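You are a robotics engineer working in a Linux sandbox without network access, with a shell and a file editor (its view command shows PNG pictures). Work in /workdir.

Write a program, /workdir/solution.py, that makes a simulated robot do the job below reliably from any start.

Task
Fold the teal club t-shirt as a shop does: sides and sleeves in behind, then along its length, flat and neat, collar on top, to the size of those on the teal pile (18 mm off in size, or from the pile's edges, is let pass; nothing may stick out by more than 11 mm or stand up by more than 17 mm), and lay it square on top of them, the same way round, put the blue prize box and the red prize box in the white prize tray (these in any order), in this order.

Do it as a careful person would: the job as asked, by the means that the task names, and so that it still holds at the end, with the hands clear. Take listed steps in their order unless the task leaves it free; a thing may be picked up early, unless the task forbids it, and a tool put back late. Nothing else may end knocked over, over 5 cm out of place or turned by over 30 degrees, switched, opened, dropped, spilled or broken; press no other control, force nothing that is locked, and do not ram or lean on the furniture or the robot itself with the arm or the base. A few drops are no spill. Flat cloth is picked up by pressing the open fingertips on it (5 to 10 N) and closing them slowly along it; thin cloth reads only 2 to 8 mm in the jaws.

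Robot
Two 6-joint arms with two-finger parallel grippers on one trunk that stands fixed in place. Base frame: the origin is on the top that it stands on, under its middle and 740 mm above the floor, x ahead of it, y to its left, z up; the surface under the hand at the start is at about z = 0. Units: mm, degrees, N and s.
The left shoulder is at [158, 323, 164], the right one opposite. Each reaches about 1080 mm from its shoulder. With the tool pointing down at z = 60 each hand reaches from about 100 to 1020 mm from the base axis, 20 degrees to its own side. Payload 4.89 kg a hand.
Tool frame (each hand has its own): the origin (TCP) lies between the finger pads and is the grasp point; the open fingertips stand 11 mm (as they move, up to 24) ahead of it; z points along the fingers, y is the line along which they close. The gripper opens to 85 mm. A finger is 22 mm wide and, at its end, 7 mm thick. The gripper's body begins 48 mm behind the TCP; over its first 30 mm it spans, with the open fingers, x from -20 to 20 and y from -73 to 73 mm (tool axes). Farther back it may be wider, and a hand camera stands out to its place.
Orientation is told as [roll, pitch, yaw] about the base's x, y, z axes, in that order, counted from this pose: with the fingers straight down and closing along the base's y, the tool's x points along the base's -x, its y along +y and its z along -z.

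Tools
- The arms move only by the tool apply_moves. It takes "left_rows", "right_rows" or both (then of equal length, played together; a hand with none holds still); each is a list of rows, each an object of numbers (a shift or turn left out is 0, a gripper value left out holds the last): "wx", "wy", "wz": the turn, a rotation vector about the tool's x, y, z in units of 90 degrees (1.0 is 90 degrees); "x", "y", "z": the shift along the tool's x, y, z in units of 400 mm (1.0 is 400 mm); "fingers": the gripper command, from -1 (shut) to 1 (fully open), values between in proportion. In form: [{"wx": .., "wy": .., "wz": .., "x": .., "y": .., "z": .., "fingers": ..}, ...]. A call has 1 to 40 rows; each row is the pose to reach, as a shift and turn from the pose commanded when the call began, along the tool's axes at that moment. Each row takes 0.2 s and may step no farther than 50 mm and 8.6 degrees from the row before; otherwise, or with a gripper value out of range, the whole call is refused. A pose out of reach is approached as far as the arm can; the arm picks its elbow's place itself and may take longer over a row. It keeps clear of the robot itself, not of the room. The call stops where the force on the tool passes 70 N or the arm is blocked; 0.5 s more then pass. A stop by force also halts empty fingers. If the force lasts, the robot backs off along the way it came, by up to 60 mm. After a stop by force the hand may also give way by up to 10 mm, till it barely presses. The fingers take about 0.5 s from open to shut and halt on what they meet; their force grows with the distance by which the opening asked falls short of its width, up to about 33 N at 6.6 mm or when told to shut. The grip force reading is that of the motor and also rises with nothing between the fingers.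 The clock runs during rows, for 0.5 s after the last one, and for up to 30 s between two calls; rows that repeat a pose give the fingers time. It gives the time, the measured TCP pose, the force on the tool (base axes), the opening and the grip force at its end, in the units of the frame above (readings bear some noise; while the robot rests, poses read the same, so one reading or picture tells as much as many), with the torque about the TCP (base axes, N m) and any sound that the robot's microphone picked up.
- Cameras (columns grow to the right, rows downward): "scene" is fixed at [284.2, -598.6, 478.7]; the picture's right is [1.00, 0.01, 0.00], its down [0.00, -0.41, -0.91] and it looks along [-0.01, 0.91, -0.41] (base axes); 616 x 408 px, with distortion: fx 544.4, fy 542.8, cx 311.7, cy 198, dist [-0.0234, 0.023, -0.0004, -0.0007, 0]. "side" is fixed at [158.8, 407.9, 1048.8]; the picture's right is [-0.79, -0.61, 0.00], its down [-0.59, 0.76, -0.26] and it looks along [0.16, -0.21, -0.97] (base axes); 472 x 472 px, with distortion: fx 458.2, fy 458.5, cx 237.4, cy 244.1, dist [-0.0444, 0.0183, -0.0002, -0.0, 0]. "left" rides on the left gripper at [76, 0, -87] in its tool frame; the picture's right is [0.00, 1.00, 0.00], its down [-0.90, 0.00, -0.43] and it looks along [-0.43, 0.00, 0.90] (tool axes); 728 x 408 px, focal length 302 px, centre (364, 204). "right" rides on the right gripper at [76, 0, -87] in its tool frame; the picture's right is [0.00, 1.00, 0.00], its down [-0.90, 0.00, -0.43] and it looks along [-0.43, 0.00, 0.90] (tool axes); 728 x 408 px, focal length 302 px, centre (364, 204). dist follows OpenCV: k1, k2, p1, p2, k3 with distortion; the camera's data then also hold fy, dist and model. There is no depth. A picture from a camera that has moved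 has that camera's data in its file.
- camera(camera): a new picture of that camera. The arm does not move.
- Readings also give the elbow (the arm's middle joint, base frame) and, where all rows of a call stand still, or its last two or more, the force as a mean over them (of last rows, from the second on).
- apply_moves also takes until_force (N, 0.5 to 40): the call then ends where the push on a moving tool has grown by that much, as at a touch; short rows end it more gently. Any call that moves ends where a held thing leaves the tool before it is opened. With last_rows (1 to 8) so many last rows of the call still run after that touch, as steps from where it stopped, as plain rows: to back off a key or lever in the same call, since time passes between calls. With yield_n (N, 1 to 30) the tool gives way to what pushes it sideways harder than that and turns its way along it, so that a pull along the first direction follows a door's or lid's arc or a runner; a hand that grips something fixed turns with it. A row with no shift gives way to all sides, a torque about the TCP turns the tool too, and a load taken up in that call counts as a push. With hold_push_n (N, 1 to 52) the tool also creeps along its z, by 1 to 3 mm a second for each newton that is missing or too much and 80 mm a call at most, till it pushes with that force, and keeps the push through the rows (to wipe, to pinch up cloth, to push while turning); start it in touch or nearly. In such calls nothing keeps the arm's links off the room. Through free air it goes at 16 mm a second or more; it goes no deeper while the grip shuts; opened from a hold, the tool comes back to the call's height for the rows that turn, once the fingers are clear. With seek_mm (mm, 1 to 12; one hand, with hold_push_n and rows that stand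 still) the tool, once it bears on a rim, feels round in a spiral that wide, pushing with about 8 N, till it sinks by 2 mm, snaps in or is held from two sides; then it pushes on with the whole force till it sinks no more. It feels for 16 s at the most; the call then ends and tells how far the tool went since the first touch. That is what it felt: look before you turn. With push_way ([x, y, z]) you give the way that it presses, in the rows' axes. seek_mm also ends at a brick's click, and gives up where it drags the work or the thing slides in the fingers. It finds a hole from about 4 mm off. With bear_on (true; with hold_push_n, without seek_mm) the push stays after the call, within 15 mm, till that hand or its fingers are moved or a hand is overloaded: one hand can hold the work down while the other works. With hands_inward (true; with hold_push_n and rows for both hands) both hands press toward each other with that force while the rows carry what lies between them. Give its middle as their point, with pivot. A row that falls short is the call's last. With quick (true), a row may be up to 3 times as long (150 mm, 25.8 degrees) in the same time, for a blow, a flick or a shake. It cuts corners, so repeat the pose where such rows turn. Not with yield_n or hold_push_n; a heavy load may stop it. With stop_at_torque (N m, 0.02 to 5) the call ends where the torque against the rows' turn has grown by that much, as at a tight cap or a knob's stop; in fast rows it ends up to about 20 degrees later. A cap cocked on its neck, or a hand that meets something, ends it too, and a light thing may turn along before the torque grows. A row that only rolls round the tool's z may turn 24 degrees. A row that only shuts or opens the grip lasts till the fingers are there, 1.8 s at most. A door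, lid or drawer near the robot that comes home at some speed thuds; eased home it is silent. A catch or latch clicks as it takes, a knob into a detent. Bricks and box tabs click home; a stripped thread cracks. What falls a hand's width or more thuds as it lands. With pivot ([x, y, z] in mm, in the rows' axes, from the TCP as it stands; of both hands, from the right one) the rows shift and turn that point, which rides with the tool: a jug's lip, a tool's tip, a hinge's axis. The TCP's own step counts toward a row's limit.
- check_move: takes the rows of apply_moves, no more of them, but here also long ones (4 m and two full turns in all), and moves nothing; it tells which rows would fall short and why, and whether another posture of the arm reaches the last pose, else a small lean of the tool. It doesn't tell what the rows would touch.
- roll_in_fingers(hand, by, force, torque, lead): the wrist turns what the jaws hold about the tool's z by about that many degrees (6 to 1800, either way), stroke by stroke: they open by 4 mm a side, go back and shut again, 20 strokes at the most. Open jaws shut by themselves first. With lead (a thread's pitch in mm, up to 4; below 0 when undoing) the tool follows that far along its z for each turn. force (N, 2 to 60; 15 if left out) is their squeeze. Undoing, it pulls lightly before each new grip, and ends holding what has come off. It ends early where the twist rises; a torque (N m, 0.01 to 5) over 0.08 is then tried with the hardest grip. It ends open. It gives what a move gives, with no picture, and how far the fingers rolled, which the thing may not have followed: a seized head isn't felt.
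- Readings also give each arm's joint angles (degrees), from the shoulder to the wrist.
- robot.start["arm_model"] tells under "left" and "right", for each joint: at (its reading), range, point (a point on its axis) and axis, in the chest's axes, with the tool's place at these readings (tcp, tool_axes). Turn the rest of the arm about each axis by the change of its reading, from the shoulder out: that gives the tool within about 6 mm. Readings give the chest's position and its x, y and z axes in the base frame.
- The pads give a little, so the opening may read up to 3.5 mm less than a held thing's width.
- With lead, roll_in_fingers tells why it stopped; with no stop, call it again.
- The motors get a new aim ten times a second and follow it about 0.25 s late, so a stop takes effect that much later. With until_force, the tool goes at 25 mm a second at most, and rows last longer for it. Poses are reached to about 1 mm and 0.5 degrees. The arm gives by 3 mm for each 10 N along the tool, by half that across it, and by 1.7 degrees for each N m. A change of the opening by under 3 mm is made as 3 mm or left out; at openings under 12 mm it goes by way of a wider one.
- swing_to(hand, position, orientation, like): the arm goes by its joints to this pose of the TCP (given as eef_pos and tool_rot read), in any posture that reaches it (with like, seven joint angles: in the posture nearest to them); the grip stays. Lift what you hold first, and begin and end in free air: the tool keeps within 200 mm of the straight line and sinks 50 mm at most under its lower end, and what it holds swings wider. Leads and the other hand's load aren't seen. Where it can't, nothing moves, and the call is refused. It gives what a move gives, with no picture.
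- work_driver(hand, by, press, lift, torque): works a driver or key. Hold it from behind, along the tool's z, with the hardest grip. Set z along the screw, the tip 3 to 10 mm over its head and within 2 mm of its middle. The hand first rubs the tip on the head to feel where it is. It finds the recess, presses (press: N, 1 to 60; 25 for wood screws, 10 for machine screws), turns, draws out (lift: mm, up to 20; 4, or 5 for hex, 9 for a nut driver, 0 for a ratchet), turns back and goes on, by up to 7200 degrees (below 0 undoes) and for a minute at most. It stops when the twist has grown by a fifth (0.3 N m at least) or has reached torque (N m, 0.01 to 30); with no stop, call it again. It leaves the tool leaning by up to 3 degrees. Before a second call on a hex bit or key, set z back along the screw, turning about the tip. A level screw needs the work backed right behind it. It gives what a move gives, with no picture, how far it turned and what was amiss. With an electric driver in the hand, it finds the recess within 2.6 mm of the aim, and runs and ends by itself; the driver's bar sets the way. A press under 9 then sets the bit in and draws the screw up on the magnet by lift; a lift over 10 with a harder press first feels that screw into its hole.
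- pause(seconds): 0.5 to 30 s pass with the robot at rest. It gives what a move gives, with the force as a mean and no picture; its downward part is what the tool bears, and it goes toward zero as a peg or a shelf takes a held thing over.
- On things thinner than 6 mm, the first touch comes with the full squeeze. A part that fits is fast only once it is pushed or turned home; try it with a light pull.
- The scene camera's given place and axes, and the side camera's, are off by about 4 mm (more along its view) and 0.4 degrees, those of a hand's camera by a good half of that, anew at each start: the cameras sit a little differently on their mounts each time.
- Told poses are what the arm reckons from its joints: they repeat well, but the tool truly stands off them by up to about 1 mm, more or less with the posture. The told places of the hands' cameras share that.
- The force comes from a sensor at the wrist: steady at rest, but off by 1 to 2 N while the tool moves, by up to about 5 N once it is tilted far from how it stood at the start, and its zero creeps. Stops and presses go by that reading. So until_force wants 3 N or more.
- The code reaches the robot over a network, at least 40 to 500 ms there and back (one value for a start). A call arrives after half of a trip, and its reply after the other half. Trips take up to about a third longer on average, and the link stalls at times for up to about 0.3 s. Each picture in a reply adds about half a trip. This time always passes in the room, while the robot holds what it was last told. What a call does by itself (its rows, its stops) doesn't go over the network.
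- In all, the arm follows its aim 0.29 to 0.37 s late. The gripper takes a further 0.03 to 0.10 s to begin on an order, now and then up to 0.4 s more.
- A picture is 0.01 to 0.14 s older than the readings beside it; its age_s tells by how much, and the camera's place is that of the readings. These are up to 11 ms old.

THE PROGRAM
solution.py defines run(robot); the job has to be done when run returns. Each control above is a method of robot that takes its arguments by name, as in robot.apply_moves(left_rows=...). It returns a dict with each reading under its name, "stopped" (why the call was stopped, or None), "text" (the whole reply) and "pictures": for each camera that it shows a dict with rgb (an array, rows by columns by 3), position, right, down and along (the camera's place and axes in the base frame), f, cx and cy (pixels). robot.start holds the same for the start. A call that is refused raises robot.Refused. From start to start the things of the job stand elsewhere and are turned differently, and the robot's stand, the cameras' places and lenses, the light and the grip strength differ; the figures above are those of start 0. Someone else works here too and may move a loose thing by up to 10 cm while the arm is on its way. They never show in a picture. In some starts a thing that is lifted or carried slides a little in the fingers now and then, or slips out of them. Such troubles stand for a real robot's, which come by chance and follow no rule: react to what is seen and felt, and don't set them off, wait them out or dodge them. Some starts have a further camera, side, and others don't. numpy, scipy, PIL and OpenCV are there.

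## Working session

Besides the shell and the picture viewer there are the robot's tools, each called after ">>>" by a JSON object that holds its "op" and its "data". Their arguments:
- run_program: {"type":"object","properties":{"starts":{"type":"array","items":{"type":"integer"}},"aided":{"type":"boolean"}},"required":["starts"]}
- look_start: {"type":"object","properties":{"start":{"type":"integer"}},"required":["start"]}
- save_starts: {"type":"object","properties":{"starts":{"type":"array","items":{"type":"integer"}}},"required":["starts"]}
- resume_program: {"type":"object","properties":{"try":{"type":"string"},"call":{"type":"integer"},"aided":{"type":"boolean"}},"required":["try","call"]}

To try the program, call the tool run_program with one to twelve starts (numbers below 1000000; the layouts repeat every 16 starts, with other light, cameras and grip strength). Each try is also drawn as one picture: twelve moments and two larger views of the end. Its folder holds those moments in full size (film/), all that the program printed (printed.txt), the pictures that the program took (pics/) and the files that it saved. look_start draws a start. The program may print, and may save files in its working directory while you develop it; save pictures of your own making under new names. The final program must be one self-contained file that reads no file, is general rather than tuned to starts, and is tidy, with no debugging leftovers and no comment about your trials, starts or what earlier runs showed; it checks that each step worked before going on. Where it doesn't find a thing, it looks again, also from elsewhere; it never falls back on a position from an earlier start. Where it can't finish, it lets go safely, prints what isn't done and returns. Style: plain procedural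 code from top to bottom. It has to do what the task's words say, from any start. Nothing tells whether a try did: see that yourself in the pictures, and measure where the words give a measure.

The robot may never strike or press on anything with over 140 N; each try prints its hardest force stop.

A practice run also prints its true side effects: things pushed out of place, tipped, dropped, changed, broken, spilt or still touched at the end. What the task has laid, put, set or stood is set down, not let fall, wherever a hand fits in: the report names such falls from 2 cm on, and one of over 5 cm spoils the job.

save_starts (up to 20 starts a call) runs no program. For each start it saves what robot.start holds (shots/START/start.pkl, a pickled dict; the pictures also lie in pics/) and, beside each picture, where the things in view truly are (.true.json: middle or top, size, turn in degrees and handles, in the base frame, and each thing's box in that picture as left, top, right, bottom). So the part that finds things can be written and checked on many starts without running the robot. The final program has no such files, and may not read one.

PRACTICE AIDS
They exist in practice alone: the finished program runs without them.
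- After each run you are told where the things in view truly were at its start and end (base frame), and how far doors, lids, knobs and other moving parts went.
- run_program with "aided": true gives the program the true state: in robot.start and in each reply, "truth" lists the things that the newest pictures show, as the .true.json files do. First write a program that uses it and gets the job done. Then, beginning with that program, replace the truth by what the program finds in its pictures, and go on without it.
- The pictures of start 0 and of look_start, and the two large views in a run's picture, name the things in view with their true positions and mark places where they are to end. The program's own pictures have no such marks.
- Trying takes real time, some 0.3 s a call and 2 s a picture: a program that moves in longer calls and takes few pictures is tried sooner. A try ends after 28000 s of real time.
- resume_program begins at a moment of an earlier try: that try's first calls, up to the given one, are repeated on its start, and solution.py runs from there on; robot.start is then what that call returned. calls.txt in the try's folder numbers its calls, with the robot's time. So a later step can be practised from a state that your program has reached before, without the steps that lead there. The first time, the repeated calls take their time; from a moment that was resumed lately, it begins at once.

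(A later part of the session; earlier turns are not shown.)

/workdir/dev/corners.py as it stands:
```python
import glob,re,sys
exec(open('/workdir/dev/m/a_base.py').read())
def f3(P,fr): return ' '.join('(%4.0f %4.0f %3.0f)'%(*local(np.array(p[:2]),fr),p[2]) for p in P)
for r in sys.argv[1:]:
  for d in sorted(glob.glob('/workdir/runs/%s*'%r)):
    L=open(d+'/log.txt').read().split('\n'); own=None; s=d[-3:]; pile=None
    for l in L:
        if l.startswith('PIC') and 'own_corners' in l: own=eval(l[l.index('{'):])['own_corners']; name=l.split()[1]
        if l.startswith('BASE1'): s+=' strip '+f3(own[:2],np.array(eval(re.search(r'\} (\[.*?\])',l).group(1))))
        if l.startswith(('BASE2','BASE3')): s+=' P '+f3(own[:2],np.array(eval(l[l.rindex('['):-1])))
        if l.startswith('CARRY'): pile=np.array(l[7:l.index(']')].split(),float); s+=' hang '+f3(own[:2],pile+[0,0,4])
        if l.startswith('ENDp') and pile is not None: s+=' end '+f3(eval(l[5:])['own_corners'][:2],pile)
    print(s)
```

```bash
cd /workdir; cat dev/union.py; python3 dev/union.py 037; python3 dev/corners.py 037; python3 dev/union.py 036; cat dev/m/z_dev.py
```

```text
#!/usr/bin/env python3
# outline of pile+shirt in the true pile frame, from the picture of lies_square
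import sys,glob,re,pickle,os
exec(open('/workdir/dev/m/a_base.py').read())
for r in sys.argv[1:]:
  for d in sorted(glob.glob('/workdir/runs/%s*'%r)):
    if not glob.glob(d+'/endp.pkl'): continue
    L=open(d+'/log.txt').read().split('\n')
    i=[i for i,l in enumerate(L) if l.startswith('SQUARE')][0]; name=[l for l in L[:i] if l.startswith('PIC')][-1].split()[1]
    E=pickle.load(open(d+'/'+name+'.pkl','rb')); sh=lambda D:[o for o in D['truth'] if o['name'].startswith('teal')][0]; TE=sh(E)
    P=max([o for o in E['truth'] if o['name'].startswith('folded')],key=lambda o:o['centre'][2]); pf=np.r_[P['centre'][:2],P['yaw']+90]
    pts,_=cloth_near(E['pic'],pf[:2],float(os.environ.get('Z',50)),15,320); a,b=local(pts,pf).T
    C=local(np.array(TE['corners'])[:,:2],pf); S=C[C[:,0]>0]; S=S[np.argsort(-S[:,1])]
    print(d[-12:],' '.join('%d:%.0f/%.0f'%(x,b[abs(a-x)<15].max(),b[abs(a-x)<15].min()) for x in (-90,-50,-10,30,60,90)),'a %.0f..%.0f'%(a[abs(b)<80].min(),a.max()),'true shoulders',S.round().astype(int).tolist())
037_start212 -90:103/-106 -50:104/-107 -10:105/-109 30:107/-109 60:108/-109 90:105/-107 a -130..125 true shoulders [[111, 104], [111, -103]]
037_start213 -90:97/-106 -50:97/-112 -10:99/-116 30:101/-118 60:98/-118 90:97/-117 a -135..126 true shoulders [[106, 87], [94, -117]]
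037_start214 -90:105/-103 -50:105/-105 -10:108/-106 30:108/-106 60:107/-105 90:109/-105 a -126..130 true shoulders [[104, 112], [111, -97]]
037_start215 -90:92/-99 -50:95/-111 -10:97/-117 30:101/-120 60:102/-120 90:101/-118 a -130..119 true shoulders [[113, 72], [93, -107]]
037_start216 -90:99/-102 -50:98/-106 -10:98/-111 30:97/-113 60:97/-114 90:97/-113 a -135..131 true shoulders [[112, 100], [107, -115]]
037_start217 -90:103/-100 -50:103/-103 -10:104/-105 30:108/-107 60:109/-109 90:108/-109 a -127..126 true shoulders [[115, 99], [107, -105]]
037_start218 -90:95/-102 -50:94/-106 -10:96/-112 30:96/-114 60:97/-117 90:97/-117 a -122..127 true shoulders [[119, 87], [103, -121]]
037_start219 -90:104/-104 -50:104/-108 -10:105/-110 30:107/-111 60:109/-111 90:109/-112 a -123..135 true shoulders [[110, 98], [111, -110]]
037_start220 -90:98/-107 -50:105/-110 -10:112/-111 30:114/-115 60:113/-115 90:108/-114 a -125..126 true shoulders [[104, 91], [108, -112]]
037_start221 -90:103/-102 -50:105/-105 -10:110/-106 30:114/-107 60:116/-107 90:115/-105 a -126..128 true shoulders [[104, 113], [105, -101]]
037_start222 -90:104/-101 -50:103/-106 -10:101/-108 30:98/-110 60:97/-115 90:97/-115 a -132..132 true shoulders [[121, 92], [93, -120]]
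037_start225 -90:104/-106 -50:104/-110 -10:104/-112 30:106/-113 60:106/-113 90:105/-111 a -128..126 true shoulders [[102, 106], [102, -107]]
212 strip (   6  -11  17) (   5   34  12) P ( 153  -13  66) ( 146   22  57) P ( 161  -29  58) ( 144   17  60) hang ( 328   59  94) ( 328  -73 101) end ( 216   72  45) ( 206  -52  49)
213 strip (  12  -15  17) (  12   19  14) P ( 173   -5  56) ( 171   19  52) P ( 188  -16  51) ( 174    4  53) hang ( 323   32  94) ( 330  -66 104) end ( 223   50  45) ( 207  -55  49)
214 strip (   7  -40  12) (  10   -3  14) P ( 155  -15  56) ( 179   12  56) P ( 178  -31  52) ( 192    6  48) hang ( 329   48 102) ( 331  -67  92) end ( 210   64  47) ( 222  -51  56)
215 strip (  12  -27  17) (   8   18  17) P ( 149    1  59) ( 152   35  48) P ( 173   -0  57) ( 162   39  35) hang ( 341   32  89) ( 334  -70  92) end ( 233   56  49) ( 213  -75  47)
216 strip (   5  -43  20) (  10   -0  15) P ( 166  -10  55) ( 164   16  59) P ( 172   -4  56) ( 161   21  59) hang ( 342   30  98) ( 334  -81 112) end ( 209   48  45) ( 184  -95  50)
217 strip (  10   -7  15) (   6   40  10) P ( 155   -9  63) ( 139   25  54) P ( 166   -9  65) ( 146   23  57) hang ( 333   15  95) ( 323  -72 101) end ( 221   36  54) ( 199  -67  47)
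218 strip (   6  -14  16) (   6   12  15) P ( 158   -9  65) ( 156   23  64) P ( 185  -37  49) ( 151   -5  67) hang ( 345   25  95) ( 333  -61  96) end ( 220   46  46) ( 215  -49  49)
219 strip (   8  -29  13) (   4   20  11) P ( 155  -12  51) ( 159   21  57) P ( 162  -36  51) ( 139   -7  62) hang ( 335   51  94) ( 329  -77  89) end ( 230   80  54) ( 224  -65  48)
220 strip (  16  -15  16) (  12   33  15) P ( 167   -7  57) ( 164   28  53) P ( 202  -41  35) ( 160   -3  57) hang ( 331   47 101) ( 316  -65  91) end ( 210   68  45) ( 216  -48  43)
221 strip (   5  -15  17) (   5   34  12) P ( 150   -9  53) ( 147   19  50) P ( 147  -23  57) ( 134    7  54) hang ( 326   51  92) ( 329  -66  98) end ( 228   84  49) ( 220  -49  51)
222 strip (  13   -2  11) (   8   35  16) P ( 185   -2  51) ( 173   26  51) P ( 210  -18  26) ( 160   -4  53) hang ( 338   21  97) ( 332  -59 114) end ( 208   28  47) ( 184  -46  50)
225 strip (  13   -1  13) (  10   43  16) P ( 165    1  59) ( 155   25  53) P ( 169   -8  59) ( 143   19  56) hang ( 339   -4  97) ( 330  -89 100) end ( 226   30  46) ( 214  -89  53)
036_start200 -90:98/-113 -50:106/-118 -10:113/-121 30:119/-124 60:121/-124 90:118/-120 a -132..132 true shoulders [[106, 102], [112, -120]]
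036_start201 -90:99/-103 -50:99/-107 -10:101/-113 30:101/-116 60:100/-117 90:98/-113 a -133..133 true shoulders [[120, 100], [118, -107]]
036_start202 -90:98/-107 -50:97/-110 -10:98/-114 30:102/-119 60:103/-121 90:103/-120 a -130..124 true shoulders [[104, 102], [111, -119]]
036_start203 -90:104/-107 -50:104/-107 -10:104/-111 30:107/-113 60:108/-115 90:108/-112 a -130..134 true shoulders [[117, 97], [108, -105]]
036_start204 -90:99/-109 -50:101/-109 -10:102/-107 30:102/-106 60:102/-109 90:100/-109 a -126..134 true shoulders [[121, 94], [115, -110]]
036_start205 -90:106/-107 -50:108/-107 -10:110/-107 30:114/-108 60:117/-108 90:118/-107 a -131..128 true shoulders [[104, 118], [114, -106]]
036_start206 -90:105/-102 -50:106/-104 -10:107/-106 30:108/-106 60:109/-106 90:109/-106 a -126..131 true shoulders [[107, 107], [112, -101]]
036_start207 -90:112/-108 -50:111/-112 -10:114/-118 30:118/-126 60:121/-128 90:125/-127 a -133..128 true shoulders [[108, 123], [93, -125]]
036_start208 -90:106/-106 -50:105/-107 -10:105/-110 30:107/-114 60:107/-114 90:106/-112 a -133..131 true shoulders [[115, 100], [114, -108]]
036_start209 -90:103/-111 -50:111/-112 -10:118/-114 30:127/-117 60:128/-117 90:118/-114 a -135..131 true shoulders [[109, 93], [110, -111]]
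036_start210 -90:102/-105 -50:101/-108 -10:100/-110 30:99/-109 60:102/-111 90:106/-110 a -133..132 true shoulders [[118, 91], [112, -112]]
036_start211 -90:97/-108 -50:97/-108 -10:97/-109 30:98/-111 60:98/-112 90:96/-111 a -130..125 true shoulders [[103, 91], [108, -105]]


# ======================= dev hooks
import pickle, time, os, re
D = dict(n=0, t0=time.time(), pics=0)
def log(*a):
    with open('log.txt', 'a') as f: print(*a, file=f)
def startno(): return int(re.search(r'start(\d+)', os.getcwd()).group(1))
_send = send
def send(hands, path, **options):
    out = _send(hands, path, **options); r = state['reading']; D['n'] += 1
    s = '[%d] t=%.1f real=%.0f' % (D['n'], r['clock'], time.time()-D['t0'])
    for h, q in zip(hands, pose(hands)):
        s += ' %s q=%s F=%s w=%s g=%s' % (h[0], np.round(q, 1).tolist(), r[h+'_ft_force'], r[h+'_width'], r[h+'_gripper_force'])
    if out: s += ' STOP '+str(out)[:120]
    log(s, ' | '.join(l for l in r['text'].split('\n') if not l.startswith(('clock','left_','right_','chest','left joints','right joints','stopped')))[:400])
    return out
_reachable = reachable
def reachable(hands, ways):
    D['n'] += 1; return _reachable(hands, ways)
def topview(pic, x0, x1, y0, y1, z=0):
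    X, Y = np.meshgrid(np.arange(x1, x0, -1.0), np.arange(y1, y0, -1.0), indexing='ij')
    return cv2.remap(pic['rgb'], project(pic, np.dstack([X, Y]), z).clip(-9, 9999).astype('f4'), None, cv2.INTER_LINEAR)
def snap(cam, name):
    r = state['robot'].camera(camera=cam); D['n'] += 1; pic = r['pictures'][cam]
    if cam in state['mount']: e = state['mount'][cam]; pic = dict(pic, position=pic['position']+e[0]*pic['right']+e[1]*pic['down'])
    pickle.dump(dict(pic=pic, truth=r.get('truth')), open(name+'.pkl', 'wb')); cv2.imwrite(name+'.png', pic['rgb'][:, :, ::-1]); D['truth'] = r.get('truth')
    return pic
def truth(name='teal club t-shirt'):
    for o in D.get('truth') or []:
        if o['name'] == name: return o
def take_picture(hands):
    import inspect
    D['pics'] += 1; who = inspect.stack()[1].function; name = 'p%02d_%s' % (D['pics'], who); pic = snap(hands[0], name)
    if who == 'overview':
        c = pic['position'][1]; cv2.imwrite('p%02d_top.png' % D['pics'], topview(pic, 100, 760, c-345, c+295, z=3)[:, :, ::-1])
    t = truth(); log('PIC', name, '[%d]' % D['n'], {k: t[k] for k in ('centre', 'top_z', 'own_corners')} if t else '')
    return pic
def profile(p, f):
    L = local(p, f); out = []
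    for a in (15, 60, 120, 180, 240, 300, 360, 420, 450):
        k = abs(L[:, 0]-a) < 3
        if k.any(): out.append('%d:%.0f/%.0f' % (a, L[k, 1].max(), L[k, 1].min()))
    return ' '.join(out)+' a %.0f..%.0f' % (L[:, 0].min(), L[:, 0].max())
_pinch = pinch
def pinch(q, width, least):
    ok = _pinch(q, width, least); log('PINCH', width, ok, opening(LEFT), state['reading']['left_gripper_force']); return ok
def base(name, *more): log(name, D['n'], {k: v.tolist() for k, v in state['mount'].items()}, state['frame'].tolist(), state['shirt'].tolist(), [np.asarray(m).tolist() for m in more])
def runno(): return int(re.search(r'runs/(\d+)', os.getcwd()).group(1))
def restore(robot, run, tag):
    state.update(robot=robot, reading=robot.start)
    line = [l for l in open('/workdir/runs/%s/log.txt' % run) if l.startswith(tag+' ')][0]
    n, mount, frame, shirt, more = eval('['+re.sub(r'([\d\]}]) ([\[{])', r'\1,\2', line[len(tag)+1:])+']')
    state.update(mount={k: np.array(v) for k, v in mount.items()}, frame=np.array(frame), shirt=np.array(shirt)); return [np.array(m) for m in more]
def watch(): move(RIGHT, [at((470, 50), 250, -90, (0, 30)), at((450, 300), 170, -90, (0, 80))], OPEN)
def unwatch(): move(RIGHT, [at((470, 50), 250, -90, (0, 30)), RIGHT_ASIDE], OPEN)
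def film(): snap('right', 'w%03d' % D['n']); t = truth(); log('W', t and (t['top_z'], t['own_corners']))

def traced(name, before=None, after=None):
    f = globals()[name]
    def g(*a, **k):
        if before: before(*a)
        out = f(*a, **k)
        if after: after(out, *a)
        return out
    globals()[name] = g
def top(tag):
    snap('right', 'pat'); t = truth(); log('TOP', tag, t and (t['top_z'], t['centre']))
def _pile(out, *a):
    T = max((o for o in D['truth'] or [] if o['name'].startswith('folded')), key=lambda o: o['centre'][2], default=None); D['pile'] = out[0]; D['size'] = out[1:]
    log('PILE', out, T and (T['centre'], T['yaw'], local(out[0][:2], np.r_[T['centre'][:2], T['yaw']+90]).round(1), round(out[0][2]-T['yaw']-90, 1)))
def _views(tag):
    look_from((130, 190), tilt=25); snap('right', 'end'+tag); log('END'+tag, truth())
    look_from((330, 190), 0, 55); snap('right', 'e1'+tag)
traced('find_pile', after=_pile)
traced('find_shirt', after=lambda o: log('MOUNT', state['mount'], 'FRAME', state['frame'], profile(state['outline'], state['frame'])))
traced('look_again', after=lambda o, k: log('SHAPE', state['frame'].round(1), profile(state['outline'], state['frame'])))
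traced('fold_sides', after=lambda o: (base('BASE1', D['pile'], D['size']), log('STRIP', profile(state['outline'], state['frame']))))
traced('packet_frame', after=lambda o, *a: log('PACKET' if D.get('inpacket') else 'PF', *(o or ['none'])))
traced('find_packet', before=lambda *a: D.update(inpacket=1), after=lambda *a: D.update(inpacket=0))
traced('fold_in_half', after=lambda o: base('BASE2', D['pile'], D['size'], o))
traced('slide_packet', after=lambda o, *a: base('BASE3', D['pile'], D['size'], o[0]))
traced('scoop', after=lambda o, *a: log('SCOOP', opening(BOTH)))
traced('carry_to_pile', after=lambda o, *a: (log('CARRY', o, opening(BOTH)), snap('left', 'hangleft')))
traced('lay_on_pile', after=lambda o, p: (base('BASE4', D['pile'], D['size']), _views('')))
traced('pat_flat', after=lambda o, p: _views('p'))
traced('lies_square', after=lambda o, *a: log('SQUARE', o))
traced('let_go', before=lambda h, w, wipe, rise: np.any(wipe) and take_picture(h[-1:]), after=lambda o, h, *a: len(h) > 1 and top('released'))
traced('give_up', before=lambda: log('FAIL', __import__('traceback').format_exc()))
traced('hem_width', after=lambda o, f: log('HEMW', o))
traced('tighten', before=lambda: log('TIGHT0', opening(LEFT), state['reading']['left_gripper_force']))
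```

```bash
cd /workdir; cat dev/skew.py; python3 dev/skew.py 037; for d in runs/037*; do echo $d; grep -E "^(HANG|SCOOP|PACKET|PILE)" $d/log.txt | cut -c1-220; done
```

```text
#!/usr/bin/env python3
import sys,glob,re,pickle
exec(open('/workdir/dev/m/a_base.py').read())
rows=[]
for r in sys.argv[1:]:
  for d in sorted(glob.glob('/workdir/runs/%s*'%r)):
    if not glob.glob(d+'/endp.pkl'): continue
    L=open(d+'/log.txt').read().split('\n')
    i=max(i for i,l in enumerate(L) if l.startswith('PACKET')); name=L[i-1].split()[1]
    D=pickle.load(open(d+'/'+name+'.pkl','rb')); sh=lambda D:[o for o in D['truth'] if o['name'].startswith('teal')][0]; T=sh(D)
    pts,_=cloth_near(D['pic'],np.array(T['centre'][:2]),10,15); f,ln,w=packet_frame(pts,123)
    a,b=local(pts,f).T; k=(a<25)&(np.abs(b)<80); sl=np.degrees(np.arctan(np.polyfit(b[k],a[k],1)[0]))
    nb=local(np.array(T['neck'][:2]),f)[1]; k=(a>ln-50)&(a<ln-25); mid=(b[k].max()+b[k].min())/2; wid=np.ptp(b[k])
    E=pickle.load(open(d+'/endp.pkl','rb')); TE=sh(E); P=max([o for o in E['truth'] if o['name'].startswith('folded')],key=lambda o:o['centre'][2]); pf=np.r_[P['centre'][:2],P['yaw']+90]
    C=local(np.array(TE['corners'])[:,:2],pf); n=local(np.array(TE['neck'][:2]),pf); F=C[C[:,0]<0]; F=F[np.argsort(F[:,1])]; S=C[C[:,0]>0]
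    H=sh(pickle.load(open(glob.glob(d+'/p*carry_to_pile.pkl')[0],'rb'))); hn=local(np.array(H['neck'][:2]),pf)
    h=[l for l in L if l.startswith('[') and ' r q=' in l and ' l q=' in l][3]; qs=[eval(x) for x in re.findall(r'q=(\[.*?\])',h)]; hm=local((np.array(qs[0][:2])+qs[1][:2])/2,pf)
    sc=[l for l in L if l.startswith('SCOOP')][0]
    print(d[-12:],'fold slope %5.1f neck in packet %4.0f shoulders mid %4.0f w %.0f | hang neck-hands %4.0f | end neck %4.0f fold %4.0f shoulders %4.0f w %.0f fold slope %4.1f | neck-fold+packet %4.0f'%(sl,nb,mid,wid,hn[1]-hm[1],n[1],F[:,1].mean(),S[:,1].mean(),np.ptp(S[:,1]),np.degrees(np.arctan2(F[1,0]-F[0,0],F[1,1]-F[0,1])),n[1]-F[:,1].mean()+nb),sc)
037_start212 fold slope  -0.9 neck in packet    2 shoulders mid   -2 w 206 | hang neck-hands  -66 | end neck   -9 fold    1 shoulders    1 w 207 fold slope  2.5 | neck-fold+packet   -8 SCOOP [6.1 7.2]
037_start213 fold slope  -1.6 neck in packet   -0 shoulders mid   -4 w 209 | hang neck-hands  -80 | end neck  -25 fold    1 shoulders  -15 w 204 fold slope  7.9 | neck-fold+packet  -26 SCOOP [6.5 7.6]
037_start214 fold slope  -1.5 neck in packet    8 shoulders mid   -2 w 199 | hang neck-hands  -74 | end neck   -8 fold    0 shoulders    8 w 209 fold slope  2.4 | neck-fold+packet   -1 SCOOP [6.5 6.8]
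037_start215 fold slope   3.5 neck in packet   -0 shoulders mid   -3 w 198 | hang neck-hands  -69 | end neck  -11 fold    2 shoulders  -17 w 179 fold slope  2.3 | neck-fold+packet  -14 SCOOP [7.7 7. ]
037_start216 fold slope  -3.1 neck in packet    1 shoulders mid   -2 w 207 | hang neck-hands -109 | end neck  -13 fold   -1 shoulders   -7 w 215 fold slope  5.9 | neck-fold+packet  -11 SCOOP [6.5 6.8]
037_start217 fold slope  -1.4 neck in packet    3 shoulders mid   -3 w 204 | hang neck-hands  -57 | end neck  -12 fold    1 shoulders   -3 w 204 fold slope  3.3 | neck-fold+packet  -10 SCOOP [5.9 6.9]
037_start218 fold slope  -0.7 neck in packet    6 shoulders mid   -2 w 199 | hang neck-hands  -33 | end neck  -25 fold    0 shoulders  -17 w 208 fold slope  6.2 | neck-fold+packet  -19 SCOOP [6.  6.5]
037_start219 fold slope  -2.0 neck in packet    4 shoulders mid   -1 w 202 | hang neck-hands  -51 | end neck   -8 fold    1 shoulders   -6 w 208 fold slope  1.6 | neck-fold+packet   -5 SCOOP [7.6 6.1]
037_start220 fold slope   5.8 neck in packet   -6 shoulders mid   -5 w 213 | hang neck-hands  -37 | end neck  -13 fold   -4 shoulders  -10 w 203 fold slope -3.4 | neck-fold+packet  -15 SCOOP [7.7 5.9]
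037_start221 fold slope  -2.3 neck in packet    3 shoulders mid   -3 w 204 | hang neck-hands  -82 | end neck   -7 fold    0 shoulders    6 w 214 fold slope -0.5 | neck-fold+packet   -4 SCOOP [7.1 7.8]
037_start222 fold slope  -3.3 neck in packet    2 shoulders mid   -3 w 200 | hang neck-hands  -83 | end neck  -31 fold    4 shoulders  -14 w 212 fold slope 10.2 | neck-fold+packet  -32 SCOOP [4.8 8.5]
037_start225 fold slope  -3.6 neck in packet    0 shoulders mid   -2 w 211 | hang neck-hands  -59 | end neck   -6 fold    1 shoulders   -1 w 213 fold slope  3.3 | neck-fold+packet   -7 SCOOP [7.6 7.6]
runs/037_start212
PILE (array([-21.9005001 , 209.38701207,   0.86186417]), np.float64(229.93692673918162), np.float64(207.3844184797199)) ([89.0, 214.0, 31.0], -89.0, array([-111. ,   -2.7]), np.float64(-0.1))
PACKET [459.57657959 642.15157937  -2.75192583] 224.85124894600136 200.06418039779942
PACKET [579.93889078 310.48617396 126.50679126] 239.01074452252956 202.83914207749447
SCOOP [6.1 7.2]
HANG0 [[-22, 82, 94], [-13, -50, 100], [-3, 50, 184], [9, -42, 164], [13, -6, 82]] [[-53, 90, 106], [-63, -61, 116], [18, -101, 186], [20, 96, 272]]
HANG1 [[-23, 56, 94], [-2, -33, 102], [-16, 37, 185], [22, -36, 166], [38, -1, 85]] [[-66, 68, 115], [-8, -94, 306], [15, -93, 282], [19, 94, 279]]
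runs/037_start213
PILE (array([-2.90191342e+01,  1.94085499e+02, -3.27612814e-02]), np.float64(233.99108583024463), np.float64(207.01460973343018)) ([86.0, 196.0, 31.0], -90.0, array([-115. ,   -1.9]), np.float64(-0.0))
PACKET [408.89289889 654.45649533  -5.98104781] 227.90114990331978 204.6080512407516
PACKET [529.85812553 288.14160598 111.85830642] 239.54056734210687 205.46477234655495
SCOOP [6.5 7.6]
HANG0 [[-21, 54, 94], [-7, -42, 104], [-4, 51, 193], [10, -49, 175], [9, -9, 90]] [[-53, 94, 110], [-53, -72, 112], [10, -100, 271], [22, 90, 265]]
HANG1 [[-24, 29, 95], [0, -21, 107], [-11, 40, 193], [17, -42, 176], [39, -4, 91]] [[-61, -45, 117], [7, -102, 300], [22, 88, 260], [-45, 77, 104]]
HANG2 [[-17, 51, 93], [-2, -43, 104], [-5, 50, 192], [13, -48, 174], [15, -11, 90]] [[-48, 91, 108], [-57, -71, 115], [11, -100, 272], [24, 89, 265]]
runs/037_start214
PILE (array([-28.40101045, 200.17254899,  -0.44506137]), np.float64(232.15469948761333), np.float64(207.3216604931041)) ([85.0, 202.0, 31.0], -90.0, array([-113.4,   -1.8]), np.float64(-0.4))
PACKET [467.0878005  655.25614932  -1.20538657] 229.8112420035743 198.85126149949326
PACKET [594.68188104 314.12901125 132.32405544] 240.50683373112062 199.21509336163138
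SCOOP [6.5 6.8]
HANG0 [[-19, 70, 101], [-10, -44, 92], [-1, 56, 167], [10, -30, 171], [9, 6, 84]] [[-68, 75, 114], [-51, -66, 105], [16, -95, 202], [1, 115, 119]]
HANG1 [[-22, 51, 101], [1, -30, 93], [-8, 49, 165], [22, -29, 172], [21, 4, 84]] [[-70, 65, 113], [-8, -93, 295], [44, -42, 85], [1, 111, 105]]
runs/037_start215
PILE (array([-88.61446658, 169.05625516,   1.93313214]), np.float64(245.1686359106187), np.float64(211.37737816782206)) ([32.0, 177.0, 31.0], -87.0, array([-120.9,   -1.6]), np.float64(-1.1))
PACKET [411.66070156 644.56811919   1.93204762] 209.2229751295484 193.5148286377792
PACKET [575.32301871 299.73046402 125.51940318] 224.96789122993198 190.70678101566367
SCOOP [7.7 7. ]
HANG0 [[-11, 56, 89], [-12, -46, 93], [1, 58, 198], [15, -44, 185], [7, 2, 100]] [[-61, 73, 110], [-69, -60, 108], [12, -86, 267], [8, 92, 250]]
HANG1 [[-8, 39, 92], [-9, -38, 96], [4, 59, 202], [21, -41, 187], [23, 2, 99]] [[-68, -41, 110], [8, -89, 299], [8, 88, 248], [-24, 96, 131]]
HANG2 [[-12, 59, 91], [-12, -51, 92], [2, 54, 195], [15, -39, 184], [10, 2, 101]] [[-60, 76, 111], [-66, -66, 108], [14, -87, 268], [9, 93, 252]]
runs/037_start216
PILE (array([-29.46056064, 214.49167629,   0.45745968]), np.float64(231.03220835058238), np.float64(206.33602830632938)) ([82.0, 216.0, 31.0], -89.0, array([-111.5,    0.4]), np.float64(-0.5))
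PACKET [438.62939183 643.19430378  -3.61730025] 245.24317923813555 198.9213654255181
PACKET [597.9113997  324.20029578 133.6976054 ] 252.38921252589958 200.41575738718146
PACKET [600.17609274 320.68118642 131.72551208] 252.60729217885378 200.61196350670693
SCOOP [6.5 6.8]
HANG0 [[-12, 53, 98], [-10, -58, 112], [-2, 52, 157], [16, -48, 165], [15, 1, 73]] [[-54, 64, 115], [-36, -83, 234], [18, -90, 286], [15, 97, 162]]
HANG1 [[-25, 34, 101], [4, -45, 114], [-9, 42, 159], [24, -39, 166], [-9, -7, 77]] [[-59, 59, 117], [-27, -83, 252], [18, -87, 283], [14, 93, 274]]
runs/037_start217
PILE (array([-35.68591895, 204.49661427,   1.52881814]), np.float64(236.4497830285946), np.float64(207.1106773425757)) ([81.0, 209.0, 31.0], -88.0, array([-116.8,   -0.4]), np.float64(-0.5))
PACKET [458.26765889 629.52141862  -4.70659639] 226.87725988392495 201.9850853370768
PACKET [586.02363181 309.81612878 128.66122674] 237.23354261111896 201.89849036295482
SCOOP [5.9 6.9]
HANG0 [[-17, 38, 95], [-19, -49, 101], [-4, 48, 173], [15, -47, 164], [18, -3, 83]] [[-50, 82, 106], [-51, -59, 111], [18, -101, 133], [18, 98, 142]]
HANG1 [[-34, 13, 101], [-11, -38, 104], [-16, 37, 172], [26, -42, 166], [41, 0, 87]] [[-53, 61, 105], [-10, -91, 295], [15, -92, 293], [11, 98, 288]]
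HANG2 [[-17, 36, 94], [-18, -51, 101], [-7, 42, 168], [16, -47, 163], [22, -5, 83]] [[-49, 80, 104], [-50, -61, 111], [17, -102, 134], [21, 97, 141]]
runs/037_start218
PILE (array([-29.24116903, 207.16057363,   4.65335985]), np.float64(232.2371322891531), np.float64(206.91548902200287)) ([82.0, 217.0, 31.0], -85.0, array([-1.117e+02, -1.000e-01]), np.float64(-0.3))
PACKET [466.27484533 649.75436507  -2.7008966 ] 225.8198726415425 196.0188815274144
PACKET [537.98107355 290.79541829 114.40092571] 235.55935569982393 194.45490160012858
SCOOP [6.  6.5]
HANG0 [[-8, 49, 95], [-14, -38, 96], [1, 43, 153], [9, -52, 165], [17, -18, 83]] [[-59, 78, 110], [2, -118, 108], [14, -117, 116], [12, 92, 279]]
HANG1 [[-17, 29, 98], [-5, -34, 101], [-6, 43, 156], [13, -47, 166], [26, -13, 86]] [[-65, 66, 110], [-14, -108, 107], [15, -92, 185], [7, 97, 307]]
runs/037_start219
PILE (array([-31.3626584 , 188.78377554,   3.97323405]), np.float64(238.462981502284), np.float64(208.79413017652988)) ([85.0, 198.0, 31.0], -86.0, array([-116.7,   -1.1]), np.float64(-0.0))
PACKET [446.93140777 653.11463008  -5.04262774] 226.06306043501556 201.23901117768935
PACKET [503.56664449 290.75385995 103.11373552] 236.60887104413126 199.74259202880265
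SCOOP [7.6 6.1]
HANG0 [[-10, 75, 94], [-8, -54, 89], [-1, 47, 162], [17, -42, 179], [14, 0, 85]] [[-51, 87, 107], [-51, -63, 104], [16, -99, 205], [16, 109, 118]]
HANG1 [[-12, 52, 94], [-4, -36, 92], [-9, 41, 164], [23, -35, 180], [9, 1, 88]] [[-49, 76, 105], [-8, -93, 295], [16, -94, 278], [19, 93, 262]]
HANG2 [[-8, 77, 94], [-8, -55, 89], [-2, 47, 161], [15, -41, 177], [13, 1, 85]] [[-51, 88, 107], [-52, -64, 104], [13, -101, 218], [16, 110, 119]]
runs/037_start220
PILE (array([-30.54145068, 214.05913916,   1.90538737]), np.float64(233.89530828197348), np.float64(208.7183521220737)) ([82.0, 218.0, 31.0], -88.0, array([-112.6,   -0. ]), np.float64(-0.1))
PACKET [425.702578   665.56747331  -2.92322582] 227.40770054083228 204.50716313417283
PACKET [512.1073563  281.20359356 108.77788308] 246.927041349622 204.44059892079002
SCOOP [7.7 5.9]
HANG0 [[-10, 70, 100], [-16, -42, 90], [-1, 43, 170], [18, -51, 169], [15, -6, 84]] [[-57, 100, 121], [-3, -111, 99], [10, -108, 121], [8, 98, 165]]
HANG1 [[-25, 41, 102], [-12, -24, 95], [-10, 28, 174], [15, -42, 170], [44, 5, 88]] [[-66, 80, 122], [-5, -99, 288], [9, -96, 255], [10, 93, 300]]
runs/037_start221
PILE (array([-30.28323486, 208.80680634,  -2.05579175]), np.float64(236.70886267189442), np.float64(207.25065746867088)) ([86.0, 206.0, 31.0], -92.0, array([-116.3,   -1.3]), np.float64(-0.1))
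PACKET [455.18963254 628.69863752  -4.37791217] 219.5514925776647 200.98957008190405
PACKET [512.57971662 290.62850167 107.11916788] 230.666641281756 203.54899699241412
SCOOP [7.1 7.8]
HANG0 [[-18, 72, 92], [-5, -44, 98], [0, 50, 193], [13, -49, 177], [18, -4, 90]] [[-25, -90, 278], [15, -99, 242], [23, 93, 266], [-47, 99, 108]]
HANG1 [[-24, 51, 91], [2, -28, 102], [-11, 39, 195], [14, -41, 178], [45, -1, 96]] [[-57, 75, 107], [-20, -91, 301], [14, -94, 286], [16, 98, 297]]
HANG2 [[-18, 74, 92], [-8, -43, 97], [-3, 48, 192], [10, -47, 175], [16, -1, 90]] [[-64, -50, 107], [14, -97, 241], [22, 93, 267], [-46, 102, 108]]
runs/037_start222
PILE (array([-23.31638199, 207.14333112,  -1.64141506]), np.float64(225.85272349635537), np.float64(203.25903738993657)) ([86.0, 206.0, 31.0], -92.0, array([-109.3,   -2.7]), np.float64(0.4))
PACKET [417.23647991 652.04534171  -4.92385488] 236.60602547149756 199.75548679286226
PACKET [508.60328847 281.01244716 104.89156174] 245.28466146972403 198.99963757005796
SCOOP [4.8 8.5]
HANG0 [[-5, 44, 97], [-4, -37, 114], [0, 47, 184], [17, -29, 146], [5, -13, 78]] [[-55, 72, 111], [-35, -97, 105], [18, -94, 301], [22, 95, 285]]
HANG1 [[0, 25, 101], [1, -22, 120], [-8, 42, 186], [24, -30, 148], [22, -12, 75]] [[-60, -49, 128], [17, -93, 295], [20, 95, 282], [-26, 84, 248]]
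runs/037_start225
PILE (array([-24.76489666, 183.79939533,   2.6097235 ]), np.float64(231.06411701008778), np.float64(206.04759177186645)) ([87.0, 190.0, 31.0], -87.0, array([-111.9,   -0.3]), np.float64(-0.4))
PACKET [431.32691553 646.21222927  -5.30834187] 217.13155854157895 207.31009820505315
PACKET [550.61272212 294.23998683 117.40943831] 225.47562316075945 206.5912390406238
SCOOP [7.6 7.6]
HANG0 [[-6, 20, 97], [-11, -66, 100], [-5, 42, 197], [12, -48, 185], [12, -2, 98]] [[-13, 107, 119], [-49, -67, 108], [18, -107, 175], [15, 95, 250]]
HANG1 [[-2, 6, 102], [-4, -44, 101], [-14, 36, 199], [23, -42, 187], [37, 1, 101]] [[-63, 47, 106], [-5, -106, 318], [14, -100, 268], [7, 99, 298]]
HANG2 [[-1, 23, 97], [-10, -67, 99], [-4, 41, 195], [13, -47, 185], [14, 0, 99]] [[-9, 110, 119], [-16, -99, 269], [19, -107, 163], [15, 96, 251]]
```

```bash
cd /workdir; ls runs/037_start220 | head -80; cat dev/endv.py
```

```text
HANG0.pkl
HANG0.png
HANG1.pkl
HANG1.png
calls.txt
e1.pkl
e1.png
e1p.pkl
e1p.png
end.pkl
end.png
endp.pkl
endp.png
film
film.png
hangleft.pkl
hangleft.png
log.txt
p01_look_from.pkl
p01_look_from.png
p02_look_from.pkl
p02_look_from.png
p03_look_from.pkl
p03_look_from.png
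p04_look_from.pkl
p04_look_from.png
p05_overview.pkl
p05_overview.png
p05_top.png
p06_overview.pkl
p06_overview.png
p06_top.png
p07_find_shirt.pkl
p07_find_shirt.png
p08_overview.pkl
p08_overview.png
p08_top.png
p09_overview.pkl
p09_overview.png
p09_top.png
p10_<lambda>.pkl
p10_<lambda>.png
p11_overview.pkl
p11_overview.png
p11_top.png
p12_<lambda>.pkl
p12_<lambda>.png
p13_overview.pkl
p13_overview.png
p13_top.png
p14_hem_width.pkl
p14_hem_width.png
p15_<lambda>.pkl
p15_<lambda>.png
p16_overview.pkl
p16_overview.png
p16_top.png
p17_overview.pkl
p17_overview.png
p17_top.png
p18_<lambda>.pkl
p18_<lambda>.png
p19_overview.pkl
p19_overview.png
p19_top.png
p20_<lambda>.pkl
p20_<lambda>.png
p21_overview.pkl
p21_overview.png
p21_top.png
p22_overview.pkl
p22_overview.png
p22_top.png
p23_overview.pkl
p23_overview.png
p23_top.png
p24_carry_to_pile.pkl
p24_carry_to_pile.png
p25_<lambda>.pkl
p25_<lambda>.png
#!/usr/bin/env python3
# END=end|endp N="e1 e2" endv.py RUN... : end state against the pile, two tries a row
import sys,glob,re
exec(open('/workdir/dev/lib.py').read())
rows=[]; E=os.environ.get('END','end'); ONLY=os.environ.get('ONLY','').split()
for r in sys.argv[1:]:
  for d in sorted(glob.glob('/workdir/runs/%s*'%r)):
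    if not os.path.exists(d+'/%s.pkl'%E) or (ONLY and d.split('start')[1] not in ONLY): continue
    D=pickle.load(open(d+'/%s.pkl'%E,'rb')); pic=D['pic']; k=int(d.split('start')[1])%16
    P=[o for o in D['truth'] if o['name'].startswith('folded')]; P=max(P,key=lambda o:o['centre'][2]); T=[o for o in D['truth'] if o['name'].startswith('teal')][0]
    c=np.array(P['centre'][:2]); u=unit(P['yaw']+90); v=np.array([-u[1],u[0]]); A,B=np.meshgrid(np.arange(160,-160,-1.),np.arange(145,-145,-1.),indexing='ij')
    X=c+A[...,None]*u+B[...,None]*v; uu,vv=project(pic,np.dstack([X,np.full(A.shape,54.)])); im=cv2.remap(pic['rgb'][:,:,::-1],uu.astype('f4'),vv.astype('f4'),cv2.INTER_CUBIC)
    im=(255*(im/255.)**0.7).astype('u1'); px=lambda a,b:(int(145-b),int(160-a))
    cv2.rectangle(im,px(122,107.5),px(-122,-107.5),(0,0,255),1); loc=lambda p:((np.array(p[:2])-c)@u,(np.array(p[:2])-c)@v)
    for p in T['corners']: cv2.circle(im,px(*loc(p)),3,(255,0,0),-1)
    for p in T['own_corners']+[T['neck']]: cv2.circle(im,px(*loc(p)),3,(0,255,255),-1)
    cv2.putText(im,'%s top %.0f'%(d.split('/')[-1],T['top_z']),(3,14),0,0.5,(0,0,255),1); ims=[im]
    print(d.split('/')[-1],'top',T['top_z'],'centre',np.round(loc(T['centre'])),T['centre'][2],'corners',[(*np.round(loc(p)).astype(int).tolist(),int(p[2])) for p in T['corners']],'own',[(*np.round(loc(p)).astype(int).tolist(),int(p[2])) for p in T['own_corners']+[T['neck']]])
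    for n in os.environ.get('N','e1 e2').split():
        h=320 if n.startswith(('e1','k9')) else 200; w=380 if h==320 else 480
        if not os.path.exists(f'{d}/{n}.pkl'): ims.append(np.zeros((320,w,3),'u1')); continue
        p=pickle.load(open(f'{d}/{n}.pkl','rb'))['pic']; x,y=project(p,np.r_[c+(h==200)*30*u,40]); s=p['f']*370/np.linalg.norm(np.r_[c,45]-p['position'])/w*(1 if p['down'][2]<0 else -1)
        j=cv2.warpAffine(p['rgb'][:,:,::-1],np.array([[s,0,x-w/2*s],[0,s,y-160*s]]),(w,320),flags=cv2.INTER_CUBIC|cv2.WARP_INVERSE_MAP); ims.append((255*(j/255.)**0.65).astype('u1'))
    rows.append(np.hstack(ims))
C=int(os.environ.get('C',2)); rows+=[0*rows[0]]*(-len(rows)%C)
cv2.imwrite('/workdir/v/t.png',np.vstack([np.hstack(rows[i:i+C]) for i in range(0,len(rows),C)]))
```

```bash
cd /workdir; ONLY="220 221 212 216 218 215" END=endp N="e1p" C=2 python3 dev/endv.py 037 | cut -c1-200; python3 -c "
import cv2
a=cv2.imread('runs/037_start220/endp.png'); b=cv2.imread('runs/037_start220/e1p.png'); import numpy as np
im=np.vstack([a,b]); im=(255*(im/255.)**0.7).astype('u1'); cv2.imwrite('v/u.png',cv2.resize(im,None,fx=1.6,fy=1.6,interpolation=cv2.INTER_CUBIC))"
```

```text
037_start212 top 74.0 centre [-8.  1.] 53.0 corners [(-111, 99, 60), (-120, -98, 52), (111, -103, 47), (111, 104, 48)] own [(105, 69, 45), (95, -56, 49), (18, 47, 52), (43, -41, 59), (123, -9, 40)]
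037_start215 top 80.0 centre [-16.  -6.] 54.0 corners [(-118, 87, 55), (-124, -83, 48), (93, -107, 53), (113, 72, 50)] own [(113, 50, 49), (91, -81, 47), (17, 45, 52), (25, -41, 59), (103, -11, 47)]
037_start216 top 72.0 centre [-10.  -9.] 53.0 corners [(-108, 92, 61), (-128, -95, 54), (107, -115, 37), (112, 100, 46)] own [(98, 46, 45), (71, -96, 50), (43, 48, 56), (43, -50, 62), (124, -13, 37)]
037_start218 top 73.0 centre [-1. -6.] 54.0 corners [(-95, 93, 62), (-115, -92, 47), (103, -121, 26), (119, 87, 57)] own [(109, 45, 46), (104, -50, 49), (59, 35, 56), (46, -58, 63), (122, -25, 40)]
037_start220 top 75.0 centre [-9.  0.] 53.0 corners [(-125, 85, 54), (-114, -94, 53), (108, -112, 39), (104, 91, 54)] own [(97, 68, 45), (103, -49, 43), (36, 35, 47), (36, -56, 61), (113, -13, 43)]
037_start221 top 72.0 centre [-8.  4.] 52.0 corners [(-112, -97, 55), (105, -101, 48), (104, 113, 51), (-113, 97, 52)] own [(112, 83, 49), (104, -50, 51), (16, 50, 53), (36, -44, 63), (116, -7, 44)]
```

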